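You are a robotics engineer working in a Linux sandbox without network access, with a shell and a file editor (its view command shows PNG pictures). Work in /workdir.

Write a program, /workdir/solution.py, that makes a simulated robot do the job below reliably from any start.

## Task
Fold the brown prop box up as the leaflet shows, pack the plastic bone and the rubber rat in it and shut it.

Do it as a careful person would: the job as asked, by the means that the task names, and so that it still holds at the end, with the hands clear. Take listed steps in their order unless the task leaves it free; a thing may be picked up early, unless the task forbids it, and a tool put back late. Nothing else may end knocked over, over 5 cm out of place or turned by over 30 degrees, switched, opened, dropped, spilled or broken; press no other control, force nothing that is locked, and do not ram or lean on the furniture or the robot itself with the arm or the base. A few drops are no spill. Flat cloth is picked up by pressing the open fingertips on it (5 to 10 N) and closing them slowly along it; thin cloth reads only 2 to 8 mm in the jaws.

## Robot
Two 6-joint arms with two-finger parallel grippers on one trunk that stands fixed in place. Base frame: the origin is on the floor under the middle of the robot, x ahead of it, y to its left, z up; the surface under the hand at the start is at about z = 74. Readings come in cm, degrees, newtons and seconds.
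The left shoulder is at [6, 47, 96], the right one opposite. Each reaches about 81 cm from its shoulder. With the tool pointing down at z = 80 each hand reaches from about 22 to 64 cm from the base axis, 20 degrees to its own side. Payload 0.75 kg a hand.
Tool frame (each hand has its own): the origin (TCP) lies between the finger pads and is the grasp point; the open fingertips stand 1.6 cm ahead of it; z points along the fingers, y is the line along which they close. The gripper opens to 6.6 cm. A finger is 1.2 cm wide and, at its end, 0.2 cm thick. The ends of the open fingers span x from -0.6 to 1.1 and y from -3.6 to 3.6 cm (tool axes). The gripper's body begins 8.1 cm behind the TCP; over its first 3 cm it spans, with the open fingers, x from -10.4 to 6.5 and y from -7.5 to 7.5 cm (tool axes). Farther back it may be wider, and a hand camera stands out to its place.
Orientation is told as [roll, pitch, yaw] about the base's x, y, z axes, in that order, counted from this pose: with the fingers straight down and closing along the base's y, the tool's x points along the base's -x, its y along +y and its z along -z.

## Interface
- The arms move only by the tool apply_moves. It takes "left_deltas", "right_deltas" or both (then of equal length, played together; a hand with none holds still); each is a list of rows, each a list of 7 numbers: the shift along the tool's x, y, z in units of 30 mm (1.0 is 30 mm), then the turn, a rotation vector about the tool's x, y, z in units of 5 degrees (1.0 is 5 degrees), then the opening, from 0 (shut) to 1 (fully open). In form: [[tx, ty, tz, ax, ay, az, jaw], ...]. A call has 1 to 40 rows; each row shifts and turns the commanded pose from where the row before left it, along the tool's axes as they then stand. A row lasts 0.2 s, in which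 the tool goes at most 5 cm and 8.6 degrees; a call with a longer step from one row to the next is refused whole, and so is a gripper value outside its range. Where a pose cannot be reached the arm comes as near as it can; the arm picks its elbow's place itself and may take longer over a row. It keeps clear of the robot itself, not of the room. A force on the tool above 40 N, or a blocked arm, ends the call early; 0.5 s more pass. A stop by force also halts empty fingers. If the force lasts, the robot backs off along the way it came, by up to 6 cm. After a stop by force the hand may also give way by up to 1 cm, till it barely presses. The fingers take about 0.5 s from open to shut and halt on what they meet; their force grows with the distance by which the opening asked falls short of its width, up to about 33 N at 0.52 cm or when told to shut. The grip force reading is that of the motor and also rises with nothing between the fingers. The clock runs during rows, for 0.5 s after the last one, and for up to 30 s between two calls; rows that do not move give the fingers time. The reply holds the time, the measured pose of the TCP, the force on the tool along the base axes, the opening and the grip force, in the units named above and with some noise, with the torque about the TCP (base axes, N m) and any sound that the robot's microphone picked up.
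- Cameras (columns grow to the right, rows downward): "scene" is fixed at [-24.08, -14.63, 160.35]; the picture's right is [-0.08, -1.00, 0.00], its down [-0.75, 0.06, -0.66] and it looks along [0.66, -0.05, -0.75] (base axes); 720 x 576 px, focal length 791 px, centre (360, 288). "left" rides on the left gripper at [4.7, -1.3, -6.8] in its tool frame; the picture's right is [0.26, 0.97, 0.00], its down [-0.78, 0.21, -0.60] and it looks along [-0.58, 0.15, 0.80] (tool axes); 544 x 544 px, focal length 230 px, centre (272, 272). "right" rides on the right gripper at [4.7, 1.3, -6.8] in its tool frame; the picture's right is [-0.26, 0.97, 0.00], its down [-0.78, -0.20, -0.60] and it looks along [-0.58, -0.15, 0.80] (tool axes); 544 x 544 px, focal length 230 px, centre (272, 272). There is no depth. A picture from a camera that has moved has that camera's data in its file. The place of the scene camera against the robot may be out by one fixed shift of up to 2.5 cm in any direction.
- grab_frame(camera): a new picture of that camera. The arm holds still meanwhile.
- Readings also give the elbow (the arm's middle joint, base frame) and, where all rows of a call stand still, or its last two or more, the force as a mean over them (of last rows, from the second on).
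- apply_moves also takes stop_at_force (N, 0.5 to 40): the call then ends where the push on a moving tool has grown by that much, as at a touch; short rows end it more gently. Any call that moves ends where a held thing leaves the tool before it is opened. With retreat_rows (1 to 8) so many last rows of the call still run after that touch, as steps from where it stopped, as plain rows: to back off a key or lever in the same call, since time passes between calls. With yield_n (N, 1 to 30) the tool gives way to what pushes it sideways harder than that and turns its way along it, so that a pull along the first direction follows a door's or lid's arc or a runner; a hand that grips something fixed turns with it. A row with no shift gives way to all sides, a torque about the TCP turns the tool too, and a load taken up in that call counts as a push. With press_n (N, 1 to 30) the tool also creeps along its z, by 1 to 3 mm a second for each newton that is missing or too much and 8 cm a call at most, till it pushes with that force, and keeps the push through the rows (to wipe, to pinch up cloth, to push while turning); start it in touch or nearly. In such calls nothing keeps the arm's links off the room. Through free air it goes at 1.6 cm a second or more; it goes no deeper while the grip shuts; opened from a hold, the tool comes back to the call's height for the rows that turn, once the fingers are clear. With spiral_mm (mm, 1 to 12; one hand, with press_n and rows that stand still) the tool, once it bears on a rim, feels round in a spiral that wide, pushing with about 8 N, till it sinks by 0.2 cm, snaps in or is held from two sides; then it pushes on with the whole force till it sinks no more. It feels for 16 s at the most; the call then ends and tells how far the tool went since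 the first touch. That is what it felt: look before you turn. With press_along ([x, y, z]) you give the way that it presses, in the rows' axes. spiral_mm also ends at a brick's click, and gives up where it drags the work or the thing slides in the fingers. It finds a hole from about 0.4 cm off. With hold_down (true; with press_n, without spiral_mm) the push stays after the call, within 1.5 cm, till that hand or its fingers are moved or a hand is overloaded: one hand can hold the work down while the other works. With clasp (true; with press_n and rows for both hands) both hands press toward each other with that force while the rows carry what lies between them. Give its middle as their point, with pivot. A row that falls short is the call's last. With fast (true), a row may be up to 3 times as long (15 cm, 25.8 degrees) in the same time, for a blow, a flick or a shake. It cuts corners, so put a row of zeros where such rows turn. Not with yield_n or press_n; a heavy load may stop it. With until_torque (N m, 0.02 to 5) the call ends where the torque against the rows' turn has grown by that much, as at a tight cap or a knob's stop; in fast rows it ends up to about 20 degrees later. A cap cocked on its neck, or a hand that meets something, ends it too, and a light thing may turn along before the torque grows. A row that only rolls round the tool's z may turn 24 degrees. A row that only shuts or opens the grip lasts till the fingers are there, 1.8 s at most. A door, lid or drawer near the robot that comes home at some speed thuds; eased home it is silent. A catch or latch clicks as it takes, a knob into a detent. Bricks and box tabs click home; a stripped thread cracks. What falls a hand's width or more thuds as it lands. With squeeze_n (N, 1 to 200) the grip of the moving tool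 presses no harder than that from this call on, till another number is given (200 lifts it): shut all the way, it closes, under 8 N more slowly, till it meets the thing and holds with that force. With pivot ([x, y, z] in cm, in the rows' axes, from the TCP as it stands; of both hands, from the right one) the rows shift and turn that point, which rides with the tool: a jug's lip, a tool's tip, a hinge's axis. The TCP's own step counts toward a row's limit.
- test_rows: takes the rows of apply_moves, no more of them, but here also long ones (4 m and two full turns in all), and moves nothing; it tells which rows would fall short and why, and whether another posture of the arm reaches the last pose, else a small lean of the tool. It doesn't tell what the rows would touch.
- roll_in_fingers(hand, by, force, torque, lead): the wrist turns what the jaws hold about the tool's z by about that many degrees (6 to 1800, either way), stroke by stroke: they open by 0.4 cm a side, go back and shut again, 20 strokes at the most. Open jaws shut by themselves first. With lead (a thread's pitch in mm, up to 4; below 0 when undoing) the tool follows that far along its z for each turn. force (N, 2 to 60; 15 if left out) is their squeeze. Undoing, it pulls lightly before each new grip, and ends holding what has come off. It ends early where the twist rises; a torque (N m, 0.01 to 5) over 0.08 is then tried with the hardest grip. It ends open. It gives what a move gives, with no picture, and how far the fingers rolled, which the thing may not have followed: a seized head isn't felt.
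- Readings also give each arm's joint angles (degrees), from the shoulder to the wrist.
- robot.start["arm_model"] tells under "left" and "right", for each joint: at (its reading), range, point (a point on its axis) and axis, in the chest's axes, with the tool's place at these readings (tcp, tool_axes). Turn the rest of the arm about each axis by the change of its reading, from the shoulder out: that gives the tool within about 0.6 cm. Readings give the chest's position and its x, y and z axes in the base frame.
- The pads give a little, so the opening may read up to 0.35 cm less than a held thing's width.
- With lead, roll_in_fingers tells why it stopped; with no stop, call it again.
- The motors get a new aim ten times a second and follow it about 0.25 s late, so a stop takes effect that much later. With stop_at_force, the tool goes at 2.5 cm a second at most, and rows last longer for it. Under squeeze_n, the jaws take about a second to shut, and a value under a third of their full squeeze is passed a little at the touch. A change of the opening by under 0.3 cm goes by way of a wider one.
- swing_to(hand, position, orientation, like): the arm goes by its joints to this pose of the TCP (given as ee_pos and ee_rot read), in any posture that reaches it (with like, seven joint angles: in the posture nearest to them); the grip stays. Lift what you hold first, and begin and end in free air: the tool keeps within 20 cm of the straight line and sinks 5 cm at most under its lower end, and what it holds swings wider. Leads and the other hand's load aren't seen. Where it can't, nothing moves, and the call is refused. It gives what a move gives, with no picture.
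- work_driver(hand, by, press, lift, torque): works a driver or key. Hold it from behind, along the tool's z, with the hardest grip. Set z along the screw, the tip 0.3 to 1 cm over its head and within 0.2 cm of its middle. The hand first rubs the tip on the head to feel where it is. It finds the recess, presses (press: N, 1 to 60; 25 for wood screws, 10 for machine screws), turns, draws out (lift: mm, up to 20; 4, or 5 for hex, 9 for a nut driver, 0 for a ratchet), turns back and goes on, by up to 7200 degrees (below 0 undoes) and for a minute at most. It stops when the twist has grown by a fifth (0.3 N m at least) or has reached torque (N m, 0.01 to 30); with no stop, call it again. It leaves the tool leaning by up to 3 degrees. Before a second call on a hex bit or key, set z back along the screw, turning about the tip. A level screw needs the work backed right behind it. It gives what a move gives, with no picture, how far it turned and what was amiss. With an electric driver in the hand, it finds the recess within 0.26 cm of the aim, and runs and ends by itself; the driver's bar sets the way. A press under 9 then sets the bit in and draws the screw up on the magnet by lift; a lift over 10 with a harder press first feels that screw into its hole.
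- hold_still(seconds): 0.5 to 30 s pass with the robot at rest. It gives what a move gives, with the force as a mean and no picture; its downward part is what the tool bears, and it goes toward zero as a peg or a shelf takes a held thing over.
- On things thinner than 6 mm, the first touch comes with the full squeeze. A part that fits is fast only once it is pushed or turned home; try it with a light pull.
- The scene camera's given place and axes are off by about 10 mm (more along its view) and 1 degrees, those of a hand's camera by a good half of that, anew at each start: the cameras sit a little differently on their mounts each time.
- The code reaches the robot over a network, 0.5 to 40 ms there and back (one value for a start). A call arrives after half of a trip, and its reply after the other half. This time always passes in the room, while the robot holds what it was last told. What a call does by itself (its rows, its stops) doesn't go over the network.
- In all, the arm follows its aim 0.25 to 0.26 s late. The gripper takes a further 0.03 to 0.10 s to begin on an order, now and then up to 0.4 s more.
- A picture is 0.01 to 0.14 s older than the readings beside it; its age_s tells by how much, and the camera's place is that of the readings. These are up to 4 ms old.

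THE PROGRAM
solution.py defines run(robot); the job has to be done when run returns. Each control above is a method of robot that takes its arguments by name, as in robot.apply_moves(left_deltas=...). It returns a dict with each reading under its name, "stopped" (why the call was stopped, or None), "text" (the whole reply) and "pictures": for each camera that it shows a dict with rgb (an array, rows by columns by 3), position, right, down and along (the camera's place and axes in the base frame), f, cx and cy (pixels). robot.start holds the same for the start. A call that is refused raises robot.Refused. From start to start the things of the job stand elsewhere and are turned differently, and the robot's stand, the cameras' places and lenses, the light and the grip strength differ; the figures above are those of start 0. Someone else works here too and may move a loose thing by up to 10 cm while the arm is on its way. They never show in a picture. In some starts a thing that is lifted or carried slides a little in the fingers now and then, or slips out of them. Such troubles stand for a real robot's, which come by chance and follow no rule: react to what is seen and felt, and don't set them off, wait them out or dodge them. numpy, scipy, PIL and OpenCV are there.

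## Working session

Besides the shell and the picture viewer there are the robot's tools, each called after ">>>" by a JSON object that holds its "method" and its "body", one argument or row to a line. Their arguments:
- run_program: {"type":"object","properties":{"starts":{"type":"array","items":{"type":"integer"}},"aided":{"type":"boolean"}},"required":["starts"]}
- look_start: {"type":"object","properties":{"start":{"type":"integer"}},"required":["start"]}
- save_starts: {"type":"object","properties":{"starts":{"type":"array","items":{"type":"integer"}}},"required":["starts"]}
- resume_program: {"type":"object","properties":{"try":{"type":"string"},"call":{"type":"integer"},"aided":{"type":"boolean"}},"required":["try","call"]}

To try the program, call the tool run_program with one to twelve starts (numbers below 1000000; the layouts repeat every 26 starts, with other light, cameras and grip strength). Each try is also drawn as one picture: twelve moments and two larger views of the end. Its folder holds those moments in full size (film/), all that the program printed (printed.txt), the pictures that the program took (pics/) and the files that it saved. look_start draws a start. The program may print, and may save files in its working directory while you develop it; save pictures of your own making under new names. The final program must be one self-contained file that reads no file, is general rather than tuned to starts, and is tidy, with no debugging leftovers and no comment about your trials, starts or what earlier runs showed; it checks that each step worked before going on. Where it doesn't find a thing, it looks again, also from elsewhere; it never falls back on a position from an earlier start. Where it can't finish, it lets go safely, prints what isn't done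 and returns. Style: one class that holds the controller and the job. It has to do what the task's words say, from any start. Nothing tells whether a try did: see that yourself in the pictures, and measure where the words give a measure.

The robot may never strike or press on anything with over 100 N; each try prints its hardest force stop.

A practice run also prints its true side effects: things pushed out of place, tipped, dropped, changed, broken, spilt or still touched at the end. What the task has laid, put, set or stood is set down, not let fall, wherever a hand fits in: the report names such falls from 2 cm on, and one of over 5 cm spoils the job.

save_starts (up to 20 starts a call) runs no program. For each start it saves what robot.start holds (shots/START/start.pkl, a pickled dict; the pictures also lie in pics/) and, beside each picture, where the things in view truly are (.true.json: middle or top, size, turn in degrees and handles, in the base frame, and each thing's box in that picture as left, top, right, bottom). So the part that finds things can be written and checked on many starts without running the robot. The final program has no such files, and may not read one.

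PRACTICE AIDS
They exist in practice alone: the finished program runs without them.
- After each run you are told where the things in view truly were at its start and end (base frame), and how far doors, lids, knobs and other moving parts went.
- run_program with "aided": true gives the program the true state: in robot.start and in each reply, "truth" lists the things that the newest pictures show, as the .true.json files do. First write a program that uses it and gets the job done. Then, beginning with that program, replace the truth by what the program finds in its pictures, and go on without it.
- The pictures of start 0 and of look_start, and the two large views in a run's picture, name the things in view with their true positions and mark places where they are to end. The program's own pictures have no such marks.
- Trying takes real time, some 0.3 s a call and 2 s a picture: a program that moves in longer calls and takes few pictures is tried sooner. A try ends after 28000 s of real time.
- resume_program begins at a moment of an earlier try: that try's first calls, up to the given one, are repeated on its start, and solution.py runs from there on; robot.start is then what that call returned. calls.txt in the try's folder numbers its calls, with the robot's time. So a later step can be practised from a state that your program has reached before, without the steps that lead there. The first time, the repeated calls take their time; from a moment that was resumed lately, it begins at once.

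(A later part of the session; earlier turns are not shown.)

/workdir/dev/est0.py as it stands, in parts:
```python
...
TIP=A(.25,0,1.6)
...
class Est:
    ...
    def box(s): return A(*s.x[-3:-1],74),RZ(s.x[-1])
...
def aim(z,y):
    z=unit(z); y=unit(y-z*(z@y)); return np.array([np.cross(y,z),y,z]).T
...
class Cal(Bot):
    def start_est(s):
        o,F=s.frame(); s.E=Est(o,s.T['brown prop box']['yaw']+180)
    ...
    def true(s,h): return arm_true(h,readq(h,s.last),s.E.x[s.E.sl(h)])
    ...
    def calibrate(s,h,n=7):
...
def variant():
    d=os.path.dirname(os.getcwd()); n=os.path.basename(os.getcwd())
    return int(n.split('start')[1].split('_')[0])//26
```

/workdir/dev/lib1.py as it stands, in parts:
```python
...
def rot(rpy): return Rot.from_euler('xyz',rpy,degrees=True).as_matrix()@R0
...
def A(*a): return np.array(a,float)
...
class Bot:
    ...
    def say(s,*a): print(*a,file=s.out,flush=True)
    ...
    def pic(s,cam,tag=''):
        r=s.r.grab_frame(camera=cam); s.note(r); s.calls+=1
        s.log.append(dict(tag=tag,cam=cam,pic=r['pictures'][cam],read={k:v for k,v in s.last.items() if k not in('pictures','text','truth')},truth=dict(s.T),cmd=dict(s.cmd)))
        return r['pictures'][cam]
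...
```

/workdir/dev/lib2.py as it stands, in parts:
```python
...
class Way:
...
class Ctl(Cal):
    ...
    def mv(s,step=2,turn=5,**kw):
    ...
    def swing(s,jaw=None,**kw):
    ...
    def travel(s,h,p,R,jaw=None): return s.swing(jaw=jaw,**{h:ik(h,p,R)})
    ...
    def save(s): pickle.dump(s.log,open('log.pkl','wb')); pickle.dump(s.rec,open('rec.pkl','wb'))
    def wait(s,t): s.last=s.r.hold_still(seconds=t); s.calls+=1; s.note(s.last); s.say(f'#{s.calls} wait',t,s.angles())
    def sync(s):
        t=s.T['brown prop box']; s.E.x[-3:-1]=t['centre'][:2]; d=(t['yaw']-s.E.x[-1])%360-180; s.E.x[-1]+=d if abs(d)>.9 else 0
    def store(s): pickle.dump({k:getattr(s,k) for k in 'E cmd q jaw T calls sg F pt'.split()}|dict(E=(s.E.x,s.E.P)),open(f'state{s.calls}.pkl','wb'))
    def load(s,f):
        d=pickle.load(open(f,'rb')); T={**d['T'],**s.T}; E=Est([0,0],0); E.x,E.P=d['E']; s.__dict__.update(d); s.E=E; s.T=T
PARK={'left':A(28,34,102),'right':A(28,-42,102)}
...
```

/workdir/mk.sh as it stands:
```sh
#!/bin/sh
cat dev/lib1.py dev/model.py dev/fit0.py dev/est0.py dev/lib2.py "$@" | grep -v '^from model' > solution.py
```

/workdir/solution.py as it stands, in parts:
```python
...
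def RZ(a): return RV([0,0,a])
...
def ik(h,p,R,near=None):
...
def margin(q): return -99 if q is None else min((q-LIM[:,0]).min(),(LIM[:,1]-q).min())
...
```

View /workdir/v/a.png

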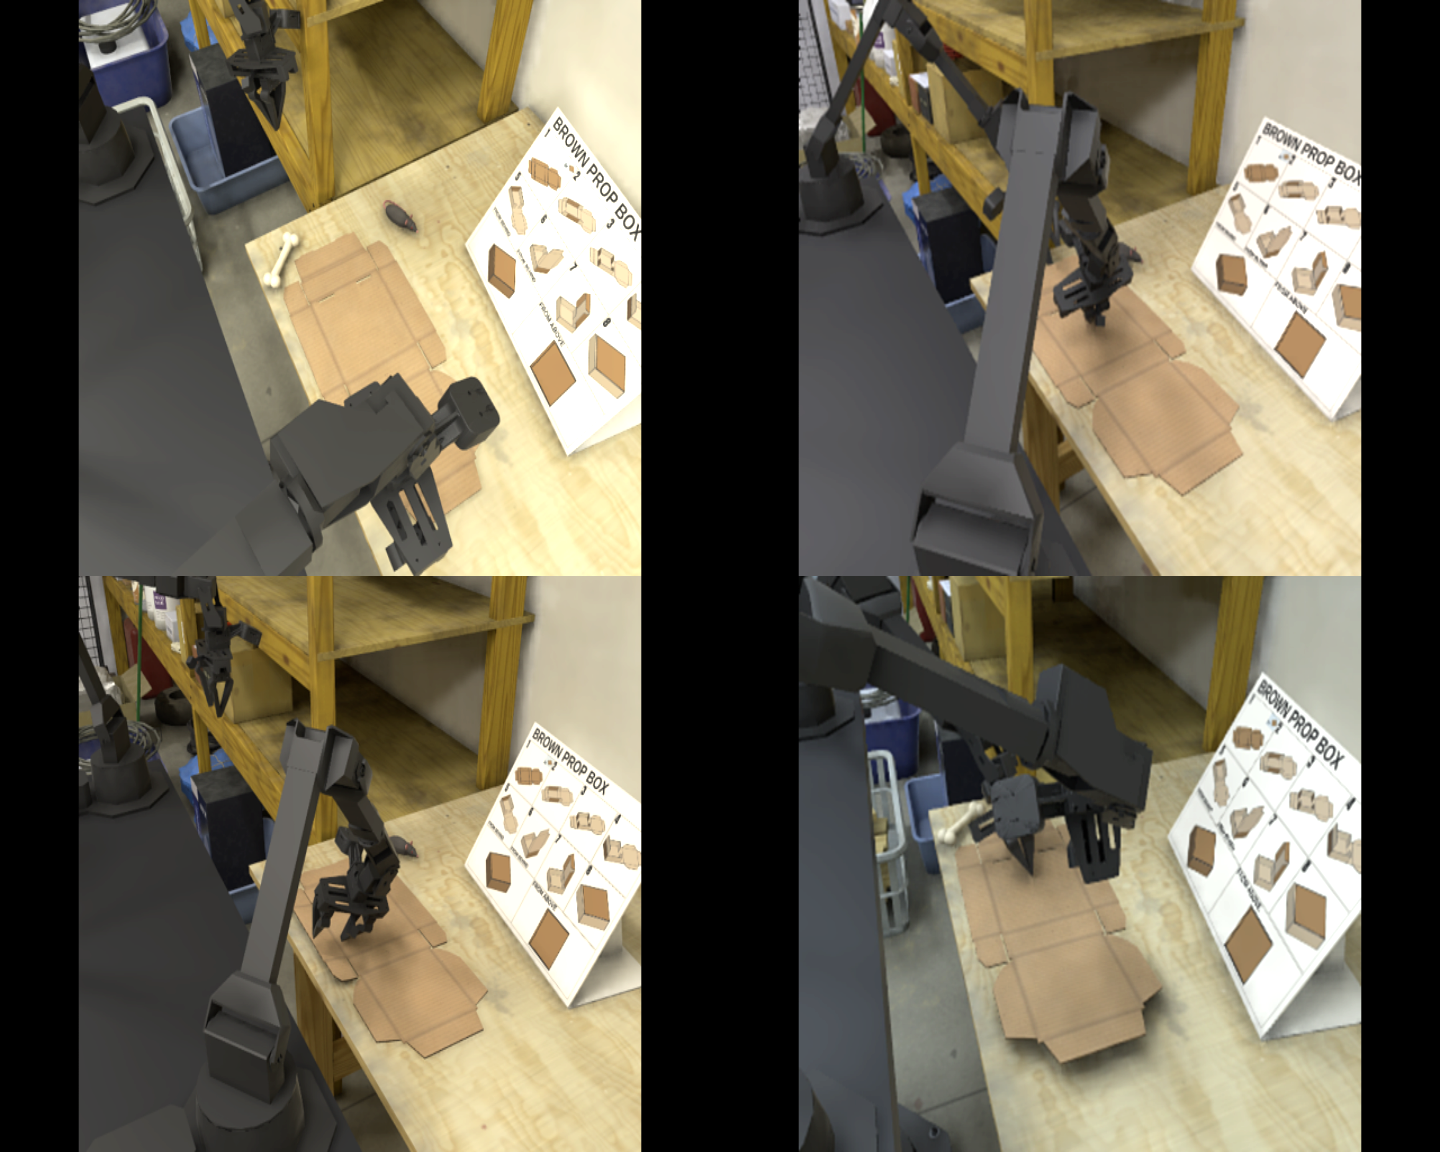

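```bash
cd /workdir; cat > dev/ops.py <<'EOF'
UP=A(0,0,1); CORNER=A(1.1,0,1.7)
class Flap:
    def __init__(s,b,h,hinge,u,t,L,lam=22):
        s.b,s.h,s.h0,s.u,s.t,s.L,s.lam=b,h,A(*hinge,0),A(*u,0),A(*t,0),L,lam
    def R(s,phi):
        f=np.radians(phi); c=s.u*np.cos(f)+UP*np.sin(f); l=np.radians(s.lam)
        z=(s.u*np.sin(f)-UP*np.cos(f))*np.cos(l)+s.t*np.sin(l); R=aim(z,c)
        return (R if R[:,0]@s.t<0 else aim(z,-c)),c
    def way(s,ui,z,phi,w,cmd=None,F=0,n=None):
        R,c=s.R(phi)
        return Way(s.h0+s.u*ui+UP*z+c*w/2,R,F=(0,0,-F),jaw=np.clip((w if cmd is None else cmd)/6.59,0,1),pt=CORNER,n=n)
    def width(s,ui,phi,al):
        a,f=np.radians([al,phi]); return (s.L*np.cos(a)-ui)*np.cos(f)+(s.L*np.sin(a)-.15)*np.sin(f)
    def stroke(s,ui,al0,phi0,phi1,F,bite):
        a=np.radians(al0); r0=A(s.L*np.cos(a)-ui,s.L*np.sin(a)-.15); f=np.radians(phi0); hgt=r0@[-np.sin(f),np.cos(f)]
        out=[]
        for phi in np.r_[phi0+3,np.linspace(phi0+7,phi1,int((phi1-phi0-7)/5)+2)]:
            al=np.arange(0,120,.5); f=np.radians(phi); hh=-(s.L*np.cos(np.radians(al))-ui)*np.sin(f)+(s.L*np.sin(np.radians(al))-.15)*np.cos(f)
            al=al[np.argmin(abs(hh-hgt)+(al>phi+80))]; w=s.width(ui,phi,al); out.append(s.way(ui,.3,phi,w,w-bite,F))
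        return out,al,w
    def fold(s,sq=6,F=9,top=40,ui=-.55):
        b,h=s.b,s.h; mv=lambda w,**k:b.mv(**{h:w},**k); w0=s.L-ui; W=min(6.55,w0+1.3)
        b.swing(**{h:s.way(ui-.25,7,-4.5,W)}); mv(s.way(ui-.25,1.5,-4.5,W))
        mv([s.way(ui-.25,.4,-4.5,W,F=3,n=3),s.way(ui-.25,.4,-4.5,w0,F=3,n=3)],tag='touch')
        ui2=ui-.25
        mv([s.way(ui2,.3,-2.7,w0,F=F,n=2),s.way(ui2,.3,-2.7,w0,w0-.6,F,n=1),s.way(ui2,.3,-2.7,w0,w0-.6,F,n=3)],squeeze_n=sq,tag='bite')
        s.h0=s.h0+s.u*(ui2-ui)
        al=0; phi0=-2.7
        for k in range(2):
            ws,al,w=s.stroke(ui,al,phi0,top,F,.6); mv(ws,tag=f'stroke{k} a{al:.0f} w{w:.1f}')
            al-=21; w=s.width(ui,0,al); phi0=0
            mv([s.way(ui,.3,top,W,F=F,n=3),s.way(ui,.3,0,W,F=F)],tag='back')
            if k==0: mv([s.way(ui,.3,0,w,w-.6,F,n=4),s.way(ui,.3,0,w,w-.6,F,n=3)],tag=f'rebite w{w:.1f}')
        mv([s.way(ui,.3,0,w,F=F,n=4),s.way(ui,.3,8,w/2,F=F/2,n=4),s.way(-.15,.5,0,.3,0,n=4),s.way(-.15,.5,0,.3,0,n=3)],squeeze_n=12,tag='pinch')
    def bend(s,phi,hold=0):
        b,h=s.b,s.h; mv=lambda w,**k:b.mv(**{h:w},**k)
        P=lambda f,w=.3,c=0,n=None:s.way(-.35*np.sin(np.radians(f))-w/2*np.cos(np.radians(f)),.15+.35*np.cos(np.radians(f))-w/2*np.sin(np.radians(f)),f,w,c,n=n)
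        mv([P(0,n=5),P(0,n=2),P(phi/2),P(phi),P(phi,n=2)],learn=0,tag=f'bend{phi}')
        if hold: b.wait(hold)
        f=max(0,phi-20); mv([P(f),s.way(-2,1.5,0,4,n=5),s.way(-2,1.5,0,4,n=2)],learn=0,tag='let go')
    def leave(s): s.b.mv(**{s.h:s.way(-2,8,0,4)})
def begin_right(robot,n=6):
    b=Ctl(robot); b.start_est()
    b.travel('left',PARK['left'],rot([0,0,0])); b.calibrate('right',n)
    b.travel('right',PARK['right'],rot([0,0,0])); b.pic('scene'); b.store(); b.say('BEGIN')
    return b
EOF
cat > dev/e9.py <<'EOF'
def run(robot):
    b=begin_right(robot); v=variant(); lam,sq=[(22,6),(22,11),(10,6),(30,4)][v]
    f=Flap(b,'right',(-8.15,-3),(-1,0),(0,1),4.9,lam); f.fold(sq)
    for phi,hold in [[(0,0),(0,20),(20,0),(20,0),(35,0)],[(10,0),(20,0),(20,10),(30,0)],[(22,0)],[(22,0)]][v]: f.bend(phi,hold)
    f.leave(); b.pic('right'); b.sync()
    for a in [((8.15,-4),(1,0),(0,1),4.9),((-7.7,-23.5),(-1,0),(0,1),3.98),((7.7,-23.5),(1,0),(0,1),3.98),((0,-29.84),(0,-1),(1,0),4.11)]:
        f=Flap(b,'right',*a,max(lam,22) if a[0][1]==-4 else lam); f.fold(sq); f.bend(22 if a[3]>4.5 else 30); f.leave(); b.pic('right'); b.sync()
    b.travel('right',PARK['right'],rot([0,0,0])); b.pic('scene'); b.wait(20); b.save()
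EOF
sed -i 's#dev/lib2.py#dev/lib2.py dev/ops.py#' mk.sh; ./mk.sh dev/e9.py; for s in 25 51 77 103; do python3 fake.py $s 1 2>&1 | tail -2; done
```

```text
                              ^^^^^^^^^^^^^^^^^^^^^^^^^^^^^^^^^^^^^^^^^^^^
RuntimeError: no reach right [  8.76 -23.5    1.42] [  15.5    32.07  115.28  102.01   13.2  -177.88]
                              ^^^^^^^^^^^^^^^^^^^^^^^^^^^^^^^^^^^^^^^^^^^^
RuntimeError: no reach right [  8.76 -23.5    1.42] [  15.5    32.07  115.28  102.01   13.2  -177.88]
#88 wait 20  B(0.0,0.0)0

                              ^^^^^^^^^^^^^^^^^^^^^^^^^^^^^^^^^^^^^^^^^^^^
RuntimeError: no reach right [ 9.48 -4.    1.82] [  36.35   43.08   94.88  118.82    6.03 -179.23]
```

```bash
cd /workdir; cat > t9.py <<'EOF'
exec(open('solution.py').read().split('def run(')[0])
def score(h,o,yaw,ways):
    F=RZ(yaw); m=99; near=None
    for w in ways:
        R=F@w.R; p=A(*o,74)+F@w.p-R@w.pt; q=ik(h,p,R,near)
        if q is None: return -99
        near=q; m=min(m,margin(q),q[4]-15,(q[2]-22))
    return m
ops={'near':((-8.15,0),(-1,0),(0,1),4.9,(-4,0,4)),'far':((8.15,0),(1,0),(0,1),4.9,(-4,0,4)),'nwing':((-7.7,-23.5),(-1,0),(0,1),4,(0,)),'fwing':((7.7,-23.5),(1,0),(0,1),4,(0,)),'flap':((0,-29.84),(0,-1),(1,0),4.1,(0,)),'inner':((0,13.6),(0,1),(1,0),5.2,(0,))}
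for yaw in (-30,-15,0,15):
  for o in ((38,-8),(41,-8),(38,-14),(41,-14),(44,-14),(41,-20),(44,-20)):
    out=''
    for n,(hg,u,t,L,ss) in ops.items():
        best=(-100,)
        for s in ss:
          for sg in (1,-1):
            for lam in (12,22):
                f=Flap(None,'right',A(*hg)+A(*t)*s,u,A(*t)*sg,L,lam)
                best=max(best,(round(score('right',o,yaw,[f.way(-.6,.3,p,6.5) for p in range(-5,41,5)]+[f.way(-2,8,0,4)])),sg*lam))
        out+=f' {n} {best[0]:3d}({best[1]:+d})'
    print(yaw,o,out)
EOF
python3 t9.py
```

```text
-30 (38, -8)  near  22(+12) far  22(+12) nwing  -7(+12) fwing -43(-22) flap   7(-12) inner -99(+22)
-30 (41, -8)  near  21(+12) far  19(+12) nwing  -5(+12) fwing -39(-22) flap  10(-12) inner -99(+22)
-30 (38, -14)  near  20(+12) far  20(+12) nwing -58(-22) fwing -46(-22) flap   2(-12) inner -99(+22)
-30 (41, -14)  near  22(+12) far  18(+12) nwing -10(+12) fwing -42(-22) flap   5(-12) inner -99(+22)
-30 (44, -14)  near  18(+12) far  18(+12) nwing -10(+12) fwing -38(-22) flap   8(-12) inner -99(+22)
-30 (41, -20)  near  15(+12) far  15(+12) nwing -63(-22) fwing -46(-22) flap  -4(-12) inner  -1(+22)
-30 (44, -20)  near  17(+12) far  17(+12) nwing  -3(-12) fwing -41(-22) flap  -1(-12) inner -99(+22)
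-15 (38, -8)  near  17(+12) far  16(+12) nwing   0(-12) fwing -35(-22) flap   5(-12) inner -99(+22)
-15 (41, -8)  near  18(+12) far  12(+12) nwing   4(-12) fwing -31(-22) flap   6(-12) inner -99(+22)
-15 (38, -14)  near  14(+12) far  14(+12) nwing   2(-12) fwing -40(-22) flap  -4(-12) inner  -6(+22)
-15 (41, -14)  near  16(+12) far  12(+12) nwing   7(-12) fwing -35(-22) flap  -3(-12) inner -99(+22)
-15 (44, -14)  near  16(+12) far  10(+12) nwing  12(-12) fwing -30(-22) flap  -2(-12) inner -99(+22)
-15 (41, -20)  near  10(+12) far   7(+12) nwing  10(-12) fwing -40(-22) flap  -6(+12) inner  -6(+12)
-15 (44, -20)  near  12(+12) far   8(+12) nwing  12(-12) fwing -34(-22) flap  -3(+12) inner  -3(+12)
0 (38, -8)  near  16(+12) far   7(+12) nwing  16(-12) fwing -27(-22) flap  -1(+12) inner -99(+22)
0 (41, -8)  near  15(+12) far   3(+12) nwing  18(-12) fwing -22(-22) flap   2(+12) inner -99(+22)
0 (38, -14)  near  14(-12) far   5(+12) nwing  13(-22) fwing -33(-22) flap   0(+12) inner  -1(+12)
0 (41, -14)  near  18(-12) far   5(+12) nwing  18(-22) fwing -27(-22) flap   3(+12) inner  -2(+12)
0 (44, -14)  near  17(-12) far   0(+12) nwing  23(-22) fwing -21(-22) flap   7(+12) inner  -9(+22)
0 (41, -20)  near  20(-12) far -11(-12) nwing  18(-22) fwing -33(-22) flap   3(+12) inner   2(+12)
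0 (44, -20)  near  22(-12) far  -1(+12) nwing  20(-22) fwing -26(-22) flap   7(+12) inner   6(+12)
15 (38, -8)  near  16(-12) far  -3(+12) nwing  24(-22) fwing -17(-22) flap  10(+12) inner  -8(+12)
15 (41, -8)  near  14(+12) far  -8(+12) nwing  22(-22) fwing -10(-22) flap  14(+12) inner  -2(+22)
15 (38, -14)  near  23(-12) far  -6(-22) nwing  18(+22) fwing -26(+22) flap   9(+12) inner   8(+12)
15 (41, -14)  near  20(-12) far  -6(+12) nwing  20(+22) fwing -17(+22) flap  12(+12) inner  11(+12)
15 (44, -14)  near  15(-12) far  -6(+22) nwing  21(+22) fwing  -8(+22) flap  16(+12) inner   7(+12)
15 (41, -20)  near  23(-12) far  -6(-22) nwing  24(+22) fwing -17(+22) flap  10(+12) inner   9(+12)
15 (44, -20)  near  21(-12) far  -5(-12) nwing  21(+22) fwing  -9(+22) flap  14(+12) inner  13(+12)
```

```bash
cd /workdir; python3 - <<'EOF'
s=open('dev/ops.py').read()
s=s.replace("s.b,s.h,s.h0,s.u,s.t,s.L,s.lam=b,h,A(*hinge,0),A(*u,0),A(*t,0),L,lam","s.b,s.h,s.h0,s.u,s.t,s.L,s.lam,s.cs=b,h,A(*hinge,0),A(*u,0),A(*t,0),L,lam,cs")
s=s.replace("L,lam=22):","L,lam=22,cs=1):")
s=s.replace("(R if R[:,0]@s.t<0 else aim(z,-c))","(R if s.cs*R[:,0]@s.t<0 else aim(z,-c))")
s=s.replace("pt=CORNER,n=n)","pt=CORNER if s.cs>0 else A(-.6,0,1.7),n=n)")
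open('dev/ops.py','w').write(s)
EOF
./mk.sh dev/e9.py; cat > t9.py <<'EOF'
exec(open('solution.py').read().split('def run(')[0])
def score(h,o,yaw,ways,br):
    F=RZ(yaw); m=99; near=None
    for w in ways:
        R=F@w.R; p=A(*o,74)+F@w.p-R@w.pt; q=ik(h,p,R,near)
        if q is None: return -99
        if near is None and br<0: q=(q*[1,1,1,1,-1,1]+[0,0,0,180,0,180]+180)%360-180
        near=q; m=min(m,margin(q),br*q[4]-15,(q[2]-22))
    return m
ops={'near':((-8.15,0),(-1,0),(0,1),4.9,(-4,0,4)),'far':((8.15,0),(1,0),(0,1),4.9,(-4,0,4)),'nwing':((-7.7,-23.5),(-1,0),(0,1),4,(0,)),'fwing':((7.7,-23.5),(1,0),(0,1),4,(0,)),'flap':((0,-29.84),(0,-1),(1,0),4.1,(0,)),'inner':((0,13.6),(0,1),(1,0),5.2,(0,))}
if __name__=='__main__':
 for yaw in (-30,-15,0):
  for o in ((38,-8),(41,-8),(44,-8),(38,-14),(41,-14),(44,-14)):
    out=''
    for n,(hg,u,t,L,ss) in ops.items():
        best=(-100,)
        for s in ss:
          for sg in (1,-1):
            for lam in (12,22):
              for cs in (1,-1):
                f=Flap(None,'right',A(*hg)+A(*t)*s,u,A(*t)*sg,L,lam,cs); ws=[f.way(-.6,.3,p,6.5) for p in range(-5,41,9)]+[f.way(-2,8,0,4)]
                for br in (1,-1): best=max(best,(round(score('right',o,yaw,ws,br)),sg*lam,cs,br))
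        out+=f" {n} {best[0]:3d}({best[1]:+d}{'cm'[best[2]<0]}{'+-'[best[3]<0]})"
    print(yaw,o,out)
EOF
python3 t9.py
```

```text
-30 (38, -8)  near  22(+12c+) far  22(+12c+) nwing  38(-22m+) fwing  37(-22m+) flap  19(-22m+) inner -99(+22c+)
-30 (41, -8)  near  21(+12c+) far  19(+12c+) nwing  35(-22m+) fwing  34(-22m+) flap  22(-22m+) inner -99(+22c+)
-30 (44, -8)  near  20(+12c+) far  20(+12c+) nwing  33(-22m+) fwing  31(-22m+) flap  25(-22m+) inner -99(+22c+)
-30 (38, -14)  near  26(-12m+) far  24(-12m+) nwing  31(-22m+) fwing  33(-22m+) flap  20(-22m+) inner -99(+22c+)
-30 (41, -14)  near  23(-12m+) far  19(-12m+) nwing  33(-22m+) fwing  34(-22m+) flap  23(-22m+) inner -99(+22c+)
-30 (44, -14)  near  19(-12m+) far  19(+12c+) nwing  35(-22m+) fwing  34(-22m+) flap  27(-22m+) inner -99(+22c+)
-15 (38, -8)  near  18(-12m+) far  16(+12c+) nwing  33(-22m+) fwing  31(-22m+) flap  31(-22m+) inner -99(+22c+)
-15 (41, -8)  near  18(+12c+) far  12(+12c+) nwing  32(-22m+) fwing  27(-22m+) flap  31(-22m+) inner -99(+22c+)
-15 (44, -8)  near  15(+12c+) far  13(+12c+) nwing  29(-22m+) fwing  23(-12m+) flap  28(-22m+) inner -99(+22c+)
-15 (38, -14)  near  25(-12m+) far  19(-12m+) nwing  26(-22m+) fwing  28(-22m+) flap  33(-22m+) inner  -6(+22c+)
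-15 (41, -14)  near  21(-12m+) far  13(-12m+) nwing  28(-22m+) fwing  29(-22m+) flap  34(-22m+) inner -99(+22c+)
-15 (44, -14)  near  17(-12m+) far  11(+12c+) nwing  30(-22m+) fwing  27(-22m+) flap  30(-22m+) inner -99(+22c+)
0 (38, -8)  near  17(-12m+) far   8(+12c+) nwing  28(-22m+) fwing  24(-22m+) flap  31(-12m+) inner -99(+22c+)
0 (41, -8)  near  15(+12c+) far   3(+12c+) nwing  28(-22m+) fwing  19(-22m+) flap  30(-12m+) inner -99(+22c+)
0 (44, -8)  near  13(+12c+) far   0(+12c+) nwing  24(-22m+) fwing  15(-12m+) flap  26(-12m+) inner -99(+22c+)
0 (38, -14)  near  24(-12m+) far  14(-12m+) nwing  22(-22m+) fwing  21(-22m+) flap  32(-12m+) inner  -1(+12c+)
0 (41, -14)  near  20(-12m+) far   7(-12m+) nwing  23(-22m+) fwing  22(-22m+) flap  33(-12m+) inner  -2(+12c+)
0 (44, -14)  near  17(-12c+) far   0(+12c+) nwing  25(-22m+) fwing  18(-22m+) flap  29(-12m+) inner  -9(+22c+)
```

```bash
cd /workdir; cat >> dev/ops.py <<'EOF'
def score(b,h,ways):
    o,F=b.E.box(); m=99; near=None
    for w in ways:
        R=F@w.R; q=ik(h,o+F@w.p-R@(TIP if w.pt is None else w.pt),R,near)
        if q is None: return -99
        near=q; m=min(m,margin(q),q[4]-15,q[2]-22)
    return m
def best_flap(b,h,hg,u,t,L,ss,lams):
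    c=[Flap(b,h,A(*hg)+A(*t)*s,u,A(*t)*sg,L,lam,cs) for s in ss for sg in (1,-1) for lam in lams for cs in (1,-1)]
    sc=[score(b,h,[f.way(-.6,.3,p,6.5) for p in range(-5,41,9)]+[f.way(-2,8,0,4)]) for f in c]; f=c[int(np.argmax(sc))]
    b.say('FLAP',hg,f.h0,f.t,f.lam,f.cs,max(sc)); return f
EOF
cat > dev/e9.py <<'EOF'
def run(robot):
    b=begin_right(robot); v=variant(); lam,sq=[(22,6),(22,11),(10,6),(15,4)][v]
    f=best_flap(b,'right',(-8.15,0),(-1,0),(0,1),4.9,(-3,0),(lam,)); f.fold(sq)
    for phi,hold in [[(0,0),(0,20),(20,0),(20,0),(35,0)],[(10,0),(20,0),(20,10),(30,0)],[(22,0)],[(22,0)]][v]: f.bend(phi,hold)
    f.leave(); b.pic('right'); b.sync()
    for a in [((8.15,0),(1,0),(0,1),4.9,(-4,0)),((-7.7,-23.5),(-1,0),(0,1),3.98,(0,)),((7.7,-23.5),(1,0),(0,1),3.98,(0,)),((0,-29.84),(0,-1),(1,0),4.11,(0,))]:
        f=best_flap(b,'right',*a,(lam,12) if a[3]>4.5 else (lam,)); f.fold(sq); f.bend(22 if a[3]>4.5 else 30); f.leave(); b.pic('right'); b.sync()
    b.travel('right',PARK['right'],rot([0,0,0])); b.pic('scene'); b.wait(20); b.save()
EOF
./mk.sh dev/e9.py; for s in 25 51 77 103; do python3 fake.py $s 100 2>&1 | grep -e FLAP -e Err -e OUT; done
```

```text
    if margin(q)<2: s.save(); raise RuntimeError(f'no reach {h} {pb} {q}')
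RuntimeError: no reach right [10.61 -4.    6.74] [ 33.12  68.94  19.31  12.43  88.66 -55.36]
    if margin(q)<2: s.save(); raise RuntimeError(f'no reach {h} {pb} {q}')
RuntimeError: no reach right [10.61 -4.    6.74] [ 33.12  68.94  19.31  12.43  88.66 -55.36]
    if margin(q)<2: s.save(); raise RuntimeError(f'no reach {h} {pb} {q}')
RuntimeError: no reach right [10.61 -4.    6.74] [ 33.12  68.94  19.31  12.43  88.66 -55.36]
    if margin(q)<2: s.save(); raise RuntimeError(f'no reach {h} {pb} {q}')
RuntimeError: no reach right [10.61 -4.    0.51] [ 32.24  68.26  33.05  15.52  74.58 -59.78]
```

```bash
cd /workdir; python3 - <<'EOF'
import json,glob
for s in range(26):
    T={}
    for f in glob.glob(f'shots/{s}/pics/*.true.json'):
        tr=json.load(open(f)); tr=tr if isinstance(tr,list) else tr['things']
        for t in tr: T[t['name']]=t
    f=lambda n,o=0:(f"({T[n]['centre'][0]:.0f},{T[n]['centre'][1]:.0f},{(T[n]['yaw']+o+180)%360-180:.0f})" if n in T else '-')
    print(s,f('brown prop box',180),'bone',f('plastic bone'),'rat',f('rubber rat'),end=' | ' if s%2==0 else '\n')
EOF
ls v | tr '\n' ' '
```

```text
0 (36,-24,-44) bone (30,2,1) rat (51,-3,125) | 1 (38,-4,-2) bone (53,24,-149) rat (66,15,86)
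2 (48,-7,-3) bone (30,11,-90) rat (62,10,-44) | 3 (40,-5,28) bone (38,21,-166) rat (64,22,94)
4 (51,-17,8) bone (39,10,-147) rat (55,9,175) | 5 (38,-9,-14) bone (41,16,2) rat (59,7,78)
6 (47,-9,7) bone (30,12,-115) rat (60,13,117) | 7 (49,-19,-12) bone (44,10,59) rat (58,9,136)
8 (38,-22,-15) bone (38,10,-63) rat (53,10,-1) | 9 (44,-9,30) bone (43,22,-133) rat (55,21,-78)
10 (49,-22,-25) bone (38,6,26) rat (53,7,-127) | 11 (36,-3,-2) bone (43,26,34) rat (66,16,39)
12 (46,4,-36) bone (34,26,-17) rat (54,27,10) | 13 (40,-14,23) bone (30,13,-125) rat (55,12,160)
14 (36,-13,-35) bone (28,12,-134) rat (53,9,68) | 15 (40,-21,-9) bone (35,8,-18) rat (55,9,-136)
16 (39,-1,4) bone (55,23,74) rat (68,25,7) | 17 (33,-10,-17) bone (26,15,-86) rat (51,9,38)
18 (46,-13,-17) bone (33,17,136) rat (54,20,-12) | 19 (35,-14,-4) bone (31,12,1) rat (56,5,-154)
20 (32,-6,17) bone (57,11,16) rat (52,22,20) | 21 (46,-9,-8) bone (42,20,-161) rat (61,15,10)
22 (36,-10,-14) bone (29,18,-31) rat (47,17,17) | 23 (48,-10,-2) bone (47,19,-141) rat (69,21,20)
24 (34,-13,-38) bone (38,10,43) rat (54,-21,28) | 25 (44,-6,-1) bone (35,14,-138) rat (64,10,-69)
a.png blank.npy blank.png leaf.png m0.png m1.png m2.png maps.png s0.png 
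```

```bash
cd /workdir; for s in 5 31 57 83; do python3 fake.py $s 100 2>&1 | grep -e FLAP -e Err -e OUT; done
```

```text
FLAP (-8.15, 0) [-8.15 -3.    0.  ] [-0. -1.  0.] 22 -1 10.653128280143164
FLAP (8.15, 0) [8.15 0.   0.  ] [0. 1. 0.] 12 1 14.095886040878185
FLAP (-7.7, -23.5) [ -7.7 -23.5   0. ] [-0. -1.  0.] 22 -1 31.52188160736744
FLAP (7.7, -23.5) [  7.7 -23.5   0. ] [-0. -1.  0.] 22 -1 30.880780896737008
FLAP (0, -29.84) [  0.   -29.84   0.  ] [-1. -0.  0.] 22 -1 32.95232825873736
FLAP (-8.15, 0) [-8.15 -3.    0.  ] [-0. -1.  0.] 22 -1 10.653128280143164
FLAP (8.15, 0) [8.15 0.   0.  ] [0. 1. 0.] 12 1 14.095886040878185
FLAP (-7.7, -23.5) [ -7.7 -23.5   0. ] [-0. -1.  0.] 22 -1 31.52188160736744
FLAP (7.7, -23.5) [  7.7 -23.5   0. ] [-0. -1.  0.] 22 -1 30.880780896737008
FLAP (0, -29.84) [  0.   -29.84   0.  ] [-1. -0.  0.] 22 -1 32.95232825873736
FLAP (-8.15, 0) [-8.15 -3.    0.  ] [-0. -1.  0.] 10 -1 18.53134141739625
FLAP (8.15, 0) [8.15 0.   0.  ] [0. 1. 0.] 10 1 16.207472912022915
FLAP (-7.7, -23.5) [ -7.7 -23.5   0. ] [-0. -1.  0.] 10 -1 16.61138709952389
FLAP (7.7, -23.5) [  7.7 -23.5   0. ] [-0. -1.  0.] 10 -1 17.55667462586368
FLAP (0, -29.84) [  0.   -29.84   0.  ] [-1. -0.  0.] 10 -1 17.94760682495265
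FLAP (-8.15, 0) [-8.15 -3.    0.  ] [-0. -1.  0.] 15 -1 15.473444839082873
FLAP (8.15, 0) [8.15 0.   0.  ] [0. 1. 0.] 12 1 14.095886040878185
FLAP (-7.7, -23.5) [ -7.7 -23.5   0. ] [-0. -1.  0.] 15 -1 22.972602061543256
FLAP (7.7, -23.5) [  7.7 -23.5   0. ] [-0. -1.  0.] 15 -1 24.161743367683755
FLAP (0, -29.84) [  0.   -29.84   0.  ] [-1. -0.  0.] 15 -1 24.342072991379126
```

>>> {"method": "run_program", "body": {
  "starts": [5,31,57,83],
  "aided": true
}}

```text
start 5: the program ran to its end; ended at 265 s after 97 calls; force stops 0; side effects: none; picture: runs/012_start5/film.png
truly, at the start (base frame, cm): brown prop box middle [38.4, -9.1, 74.1], turned 166.0 degrees; plastic bone middle [41.1, 16.5, 75.2], turned 2.0 degrees; brown prop box inside top [38.3, -9.2, 74.3], turned 166.0 degrees; rubber rat middle [59.1, 7.3, 75.3], turned 78.0 degrees; brown prop box right side middle [28.0, -6.5, 74.1], turned to 0.0 degrees (shut 90.0, open 0.0); brown prop box back wall middle [35.7, -19.9, 74.1], turned to -0.0 degrees (shut 90.0, open 0.0); brown prop box right back ear middle [25.4, -17.3, 74.1], turned to 0.0 degrees (shut 90.0, open 0.0); brown prop box front wall middle [41.0, 1.7, 74.1], turned to -0.0 degrees (shut 90.0, open 0.0); brown prop box left side middle [48.7, -11.6, 74.1], turned to 0.0 degrees (shut 90.0, open 0.0); brown prop box right front ear middle [30.8, 4.4, 74.1], turned to -0.0 degrees (shut 90.0, open 0.0); brown prop box wall top middle [41.7, 4.5, 74.1], turned to -0.0 degrees (shut 90.0, open 0.0); brown prop box left back ear middle [46.0, -22.3, 74.1], turned to 0.0 degrees (shut 90.0, open 0.0); brown prop box inner wall middle [42.4, 7.1, 74.1], turned to 0.0 degrees (shut 90.0, open 0.0); brown prop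 box left front ear middle [51.3, -0.7, 74.1], turned to -0.0 degrees (shut 90.0, open 0.0); brown prop box lid middle [33.1, -30.1, 74.1], turned to 0.0 degrees (shut 90.0, open 0.0); brown prop box right lid wing middle [23.7, -28.1, 74.1], turned to 0.0 degrees (shut 90.0, open 0.0)
truly, at the end (base frame, cm): brown prop box middle [37.7, -6.7, 74.2], turned 165.0 degrees; plastic bone middle [41.1, 16.5, 75.2], turned 2.0 degrees; brown prop box inside top [37.7, -6.9, 74.3], turned 165.0 degrees; rubber rat middle [59.1, 7.3, 75.3], turned 78.0 degrees; brown prop box lid flap middle [29.5, -37.5, 74.2], turned to 0.0 degrees (shut 90.0, open 0.0); brown prop box lid middle [32.1, -27.7, 74.1], turned to 0.0 degrees (shut 90.0, open 0.0); brown prop box right lid wing middle [22.8, -25.6, 74.2], turned to 0.0 degrees (shut 90.0, open 0.0); brown prop box left lid wing middle [41.3, -30.5, 74.2], turned to 0.1 degrees (shut 90.0, open 0.0); brown prop box back wall middle [34.9, -17.5, 74.2], turned to -0.0 degrees (shut 90.0, open 0.0); brown prop box right back ear middle [24.6, -14.7, 74.2], turned to 0.4 degrees (shut 90.0, open 0.0); brown prop box right front ear middle [30.4, 6.9, 74.2], turned to 0.7 degrees (shut 90.0, open 0.0); brown prop box left back ear middle [45.1, -20.2, 74.2], turned to 0.0 degrees (shut 90.0, open 0.0); brown prop box inner wall middle [42.0, 9.4, 74.2], turned to -0.0 degrees (shut 90.0, open 0.0); brown prop box wall top middle [41.3, 6.7, 74.2], turned to -0.0 degrees (shut 90.0, open 0.0); brown prop box front wall middle [40.6, 4.0, 74.2], turned to 0.0 degrees (shut 90.0, open 0.0)
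truly, parts that move: brown prop box right side turns from 90 (shut) to 0 (open) degrees: 0 at the start, 0 to 0.3 on the way, 0 at the end; brown prop box back wall turns from 90 (shut) to 0 (open) degrees: -0 at the start, -0.1 to 0.1 on the way, -0 at the end; brown prop box right back ear turns from 90 (shut) to 0 (open) degrees: 0 at the start, 0 to 0.4 on the way, 0.4 at the end; brown prop box front wall turns from 90 (shut) to 0 (open) degrees: -0 at the start, -0 to 0.2 on the way, 0 at the end; brown prop box left side turns from 90 (shut) to 0 (open) degrees: 0 at the start, 0 to 1 on the way, 0.1 at the end; brown prop box right front ear turns from 90 (shut) to 0 (open) degrees: -0 at the start, -0 to 1 on the way, 0.7 at the end; brown prop box wall top turns from 90 (shut) to 0 (open) degrees: -0 at the start, -0 to -0 on the way, -0 at the end; brown prop box left back ear turns from 90 (shut) to 0 (open) degrees: 0 at the start, 0 to 0 on the way, 0 at the end

start 31: the program ran to its end; ended at 253 s after 95 calls; force stops 1, the hardest at 40 N; side effects: none; picture: runs/012_start31/film.png
truly, at the start (base frame, cm): brown prop box middle [38.4, -9.1, 74.1], turned 166.0 degrees; plastic bone middle [41.1, 16.5, 75.2], turned 2.0 degrees; brown prop box inside top [38.3, -9.2, 74.3], turned 166.0 degrees; rubber rat middle [59.1, 7.3, 75.3], turned 78.0 degrees; brown prop box inner wall middle [42.4, 7.1, 74.1], turned to 0.0 degrees (shut 90.0, open 0.0); brown prop box wall top middle [41.7, 4.5, 74.1], turned to -0.0 degrees (shut 90.0, open 0.0); brown prop box right front ear middle [30.8, 4.4, 74.1], turned to -0.0 degrees (shut 90.0, open 0.0); brown prop box front wall middle [41.0, 1.7, 74.1], turned to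 -0.0 degrees (shut 90.0, open 0.0); brown prop box left front ear middle [51.3, -0.7, 74.1], turned to -0.0 degrees (shut 90.0, open 0.0); brown prop box back wall middle [35.7, -19.9, 74.1], turned to -0.0 degrees (shut 90.0, open 0.0); brown prop box right back ear middle [25.4, -17.3, 74.1], turned to 0.0 degrees (shut 90.0, open 0.0); brown prop box right side middle [28.0, -6.5, 74.1], turned to 0.0 degrees (shut 90.0, open 0.0); brown prop box lid middle [33.1, -30.1, 74.1], turned to 0.0 degrees (shut 90.0, open 0.0); brown prop box right lid wing middle [23.7, -28.1, 74.1], turned to 0.0 degrees (shut 90.0, open 0.0); brown prop box left back ear middle [46.0, -22.3, 74.1], turned to 0.0 degrees (shut 90.0, open 0.0); brown prop box left side middle [48.7, -11.6, 74.1], turned to 0.0 degrees (shut 90.0, open 0.0)
truly, at the end (base frame, cm): brown prop box middle [39.1, -6.5, 74.2], turned 163.0 degrees; plastic bone middle [41.1, 16.5, 75.2], turned 2.0 degrees; brown prop box inside top [39.0, -6.7, 74.3], turned 163.0 degrees; rubber rat middle [59.1, 7.3, 75.3], turned 78.0 degrees; brown prop box lid flap middle [30.0, -36.8, 75.0], turned to 26.5 degrees (shut 90.0, open 0.0); brown prop box lid middle [32.9, -27.3, 74.1], turned to 0.0 degrees (shut 90.0, open 0.0); brown prop box right lid wing middle [23.6, -24.9, 74.2], turned to 0.1 degrees (shut 90.0, open 0.0); brown prop box left lid wing middle [42.0, -30.4, 74.2], turned to 0.1 degrees (shut 90.0, open 0.0); brown prop box back wall middle [35.9, -17.2, 74.2], turned to -0.0 degrees (shut 90.0, open 0.0); brown prop box right front ear middle [32.2, 7.3, 74.2], turned to 0.3 degrees (shut 90.0, open 0.0); brown prop box right back ear middle [25.8, -14.1, 74.2], turned to 0.3 degrees (shut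 90.0, open 0.0); brown prop box left back ear middle [46.1, -20.1, 74.2], turned to 0.1 degrees (shut 90.0, open 0.0); brown prop box inner wall middle [43.9, 9.5, 74.2], turned to -0.0 degrees (shut 90.0, open 0.0); brown prop box wall top middle [43.1, 6.8, 74.2], turned to -0.0 degrees (shut 90.0, open 0.0); brown prop box front wall middle [42.3, 4.2, 74.2], turned to 0.2 degrees (shut 90.0, open 0.0)
truly, parts that move: brown prop box inner wall turns from 90 (shut) to 0 (open) degrees: 0 at the start, 0 to 0 on the way, -0 at the end; brown prop box wall top turns from 90 (shut) to 0 (open) degrees: -0 at the start, -0 to -0 on the way, -0 at the end; brown prop box right front ear turns from 90 (shut) to 0 (open) degrees: -0 at the start, -0 to 0.3 on the way, 0.3 at the end; brown prop box front wall turns from 90 (shut) to 0 (open) degrees: -0 at the start, -0 to 0.3 on the way, 0.2 at the end; brown prop box left front ear turns from 90 (shut) to 0 (open) degrees: -0 at the start, -0 to 0.5 on the way, 0.5 at the end; brown prop box back wall turns from 90 (shut) to 0 (open) degrees: -0 at the start, -0.1 to 0.1 on the way, -0 at the end; brown prop box right back ear turns from 90 (shut) to 0 (open) degrees: 0 at the start, 0 to 0.4 on the way, 0.3 at the end; brown prop box right side turns from 90 (shut) to 0 (open) degrees: 0 at the start, 0 to 0.2 on the way, 0 at the end

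start 57: the program ran to its end; ended at 213 s after 88 calls; force stops 0; side effects: none; picture: runs/012_start57/film.png
truly, at the start (base frame, cm): brown prop box middle [38.4, -9.1, 74.1], turned 166.0 degrees; plastic bone middle [41.1, 16.5, 75.2], turned 2.0 degrees; brown prop box inside top [38.3, -9.2, 74.3], turned 166.0 degrees; rubber rat middle [59.1, 7.3, 75.3], turned 78.0 degrees; brown prop box inner wall middle [42.4, 7.1, 74.1], turned to 0.0 degrees (shut 90.0, open 0.0); brown prop box wall top middle [41.7, 4.5, 74.1], turned to -0.0 degrees (shut 90.0, open 0.0); brown prop box right front ear middle [30.8, 4.4, 74.1], turned to -0.0 degrees (shut 90.0, open 0.0); brown prop box front wall middle [41.0, 1.7, 74.1], turned to -0.0 degrees (shut 90.0, open 0.0); brown prop box back wall middle [35.7, -19.9, 74.1], turned to -0.0 degrees (shut 90.0, open 0.0); brown prop box right back ear middle [25.4, -17.3, 74.1], turned to 0.0 degrees (shut 90.0, open 0.0); brown prop box right side middle [28.0, -6.5, 74.1], turned to 0.0 degrees (shut 90.0, open 0.0); brown prop box left back ear middle [46.0, -22.3, 74.1], turned to 0.0 degrees (shut 90.0, open 0.0); brown prop box lid middle [33.1, -30.1, 74.1], turned to 0.0 degrees (shut 90.0, open 0.0); brown prop box left side middle [48.7, -11.6, 74.1], turned to 0.0 degrees (shut 90.0, open 0.0); brown prop box right lid wing middle [23.7, -28.1, 74.1], turned to 0.0 degrees (shut 90.0, open 0.0); brown prop box left front ear middle [51.3, -0.7, 74.1], turned to -0.0 degrees (shut 90.0, open 0.0)
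truly, at the end (base frame, cm): brown prop box middle [37.3, -7.4, 74.2], turned 166.0 degrees; plastic bone middle [41.1, 16.5, 75.2], turned 2.0 degrees; brown prop box inside top [37.3, -7.6, 74.3], turned 166.0 degrees; rubber rat middle [59.1, 7.3, 75.3], turned 78.0 degrees; brown prop box lid flap middle [29.7, -38.4, 74.2], turned to 0.5 degrees (shut 90.0, open 0.0); brown prop box lid middle [32.1, -28.5, 74.1], turned to 0.0 degrees (shut 90.0, open 0.0); brown prop box right lid wing middle [22.7, -26.5, 74.2], turned to 0.0 degrees (shut 90.0, open 0.0); brown prop box left lid wing middle [41.4, -31.1, 74.2], turned to 0.3 degrees (shut 90.0, open 0.0); brown prop box back wall middle [34.7, -18.2, 74.2], turned to -0.0 degrees (shut 90.0, open 0.0); brown prop box right back ear middle [24.4, -15.6, 74.2], turned to 0.4 degrees (shut 90.0, open 0.0); brown prop box left back ear middle [45.0, -20.7, 74.2], turned to 0.1 degrees (shut 90.0, open 0.0); brown prop box right front ear middle [29.8, 6.0, 74.2], turned to 0.1 degrees (shut 90.0, open 0.0); brown prop box inner wall middle [41.3, 8.8, 74.2], turned to -0.0 degrees (shut 90.0, open 0.0); brown prop box wall top middle [40.7, 6.1, 74.2], turned to -0.1 degrees (shut 90.0, open 0.0); brown prop box front wall middle [40.0, 3.4, 74.2], turned to 0.1 degrees (shut 90.0, open 0.0)
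truly, parts that move: brown prop box inner wall turns from 90 (shut) to 0 (open) degrees: 0 at the start, 0 to 0 on the way, -0 at the end; brown prop box wall top turns from 90 (shut) to 0 (open) degrees: -0 at the start, -0.1 to -0 on the way, -0.1 at the end; brown prop box right front ear turns from 90 (shut) to 0 (open) degrees: -0 at the start, -0 to 0.1 on the way, 0.1 at the end; brown prop box front wall turns from 90 (shut) to 0 (open) degrees: -0 at the start, -0 to 0.4 on the way, 0.1 at the end; brown prop box back wall turns from 90 (shut) to 0 (open) degrees: -0 at the start, -0.1 to 0.1 on the way, -0 at the end; brown prop box right back ear turns from 90 (shut) to 0 (open) degrees: 0 at the start, 0 to 0.5 on the way, 0.4 at the end; brown prop box right side turns from 90 (shut) to 0 (open) degrees: 0 at the start, 0 to 1.4 on the way, 0.4 at the end; brown prop box left back ear turns from 90 (shut) to 0 (open) degrees: 0 at the start, 0 to 0.1 on the way, 0.1 at the end

start 83: the program ran to its end; ended at 211 s after 88 calls; force stops 0; side effects: none; picture: runs/012_start83/film.png
truly, at the start (base frame, cm): brown prop box middle [38.4, -9.1, 74.1], turned 166.0 degrees; plastic bone middle [41.1, 16.5, 75.2], turned 2.0 degrees; brown prop box inside top [38.3, -9.2, 74.3], turned 166.0 degrees; rubber rat middle [59.1, 7.3, 75.3], turned 78.0 degrees; brown prop box back wall middle [35.7, -19.9, 74.1], turned to -0.0 degrees (shut 90.0, open 0.0); brown prop box left back ear middle [46.0, -22.3, 74.1], turned to 0.0 degrees (shut 90.0, open 0.0); brown prop box left side middle [48.7, -11.6, 74.1], turned to 0.0 degrees (shut 90.0, open 0.0); brown prop box right back ear middle [25.4, -17.3, 74.1], turned to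 0.0 degrees (shut 90.0, open 0.0); brown prop box lid middle [33.1, -30.1, 74.1], turned to 0.0 degrees (shut 90.0, open 0.0); brown prop box right side middle [28.0, -6.5, 74.1], turned to 0.0 degrees (shut 90.0, open 0.0); brown prop box left lid wing middle [42.4, -32.8, 74.1], turned to 0.0 degrees (shut 90.0, open 0.0); brown prop box right front ear middle [30.8, 4.4, 74.1], turned to -0.0 degrees (shut 90.0, open 0.0); brown prop box inner wall middle [42.4, 7.1, 74.1], turned to 0.0 degrees (shut 90.0, open 0.0); brown prop box right lid wing middle [23.7, -28.1, 74.1], turned to 0.0 degrees (shut 90.0, open 0.0); brown prop box wall top middle [41.7, 4.5, 74.1], turned to -0.0 degrees (shut 90.0, open 0.0); brown prop box front wall middle [41.0, 1.7, 74.1], turned to -0.0 degrees (shut 90.0, open 0.0)
truly, at the end (base frame, cm): brown prop box middle [37.6, -7.4, 74.1], turned 165.0 degrees; plastic bone middle [41.1, 16.5, 75.2], turned 2.0 degrees; brown prop box inside top [37.5, -7.5, 74.3], turned 165.0 degrees; rubber rat middle [59.1, 7.3, 75.3], turned 78.0 degrees; brown prop box lid flap middle [29.5, -38.2, 74.2], turned to 0.6 degrees (shut 90.0, open 0.0); brown prop box lid middle [32.1, -28.4, 74.1], turned to -0.0 degrees (shut 90.0, open 0.0); brown prop box right lid wing middle [22.7, -26.3, 74.2], turned to 0.0 degrees (shut 90.0, open 0.0); brown prop box left lid wing middle [41.3, -31.1, 74.2], turned to 0.1 degrees (shut 90.0, open 0.0); brown prop box back wall middle [34.8, -18.1, 74.2], turned to 0.0 degrees (shut 90.0, open 0.0); brown prop box right back ear middle [24.5, -15.4, 74.2], turned to 0.4 degrees (shut 90.0, open 0.0); brown prop box left back ear middle [45.0, -20.8, 74.2], turned to 0.2 degrees (shut 90.0, open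 0.0); brown prop box right front ear middle [30.2, 6.2, 74.2], turned to 0.4 degrees (shut 90.0, open 0.0); brown prop box inner wall middle [41.8, 8.7, 74.2], turned to -0.0 degrees (shut 90.0, open 0.0); brown prop box wall top middle [41.1, 6.1, 74.2], turned to -0.1 degrees (shut 90.0, open 0.0); brown prop box front wall middle [40.4, 3.4, 74.2], turned to 0.1 degrees (shut 90.0, open 0.0)
truly, parts that move: brown prop box back wall turns from 90 (shut) to 0 (open) degrees: -0 at the start, -0 to 0.1 on the way, 0 at the end; brown prop box left back ear turns from 90 (shut) to 0 (open) degrees: 0 at the start, 0 to 0.2 on the way, 0.2 at the end; brown prop box left side turns from 90 (shut) to 0 (open) degrees: 0 at the start, 0 to 1.1 on the way, 0.2 at the end; brown prop box right back ear turns from 90 (shut) to 0 (open) degrees: 0 at the start, 0 to 0.4 on the way, 0.4 at the end; brown prop box lid turns from 90 (shut) to 0 (open) degrees: 0 at the start, -0.1 to 0 on the way, -0 at the end; brown prop box right side turns from 90 (shut) to 0 (open) degrees: 0 at the start, 0 to 0.5 on the way, 0.2 at the end; brown prop box left lid wing turns from 90 (shut) to 0 (open) degrees: 0 at the start, 0 to 1.3 on the way, 0.1 at the end; brown prop box right front ear turns from 90 (shut) to 0 (open) degrees: -0 at the start, -0 to 0.4 on the way, 0.4 at the end
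```

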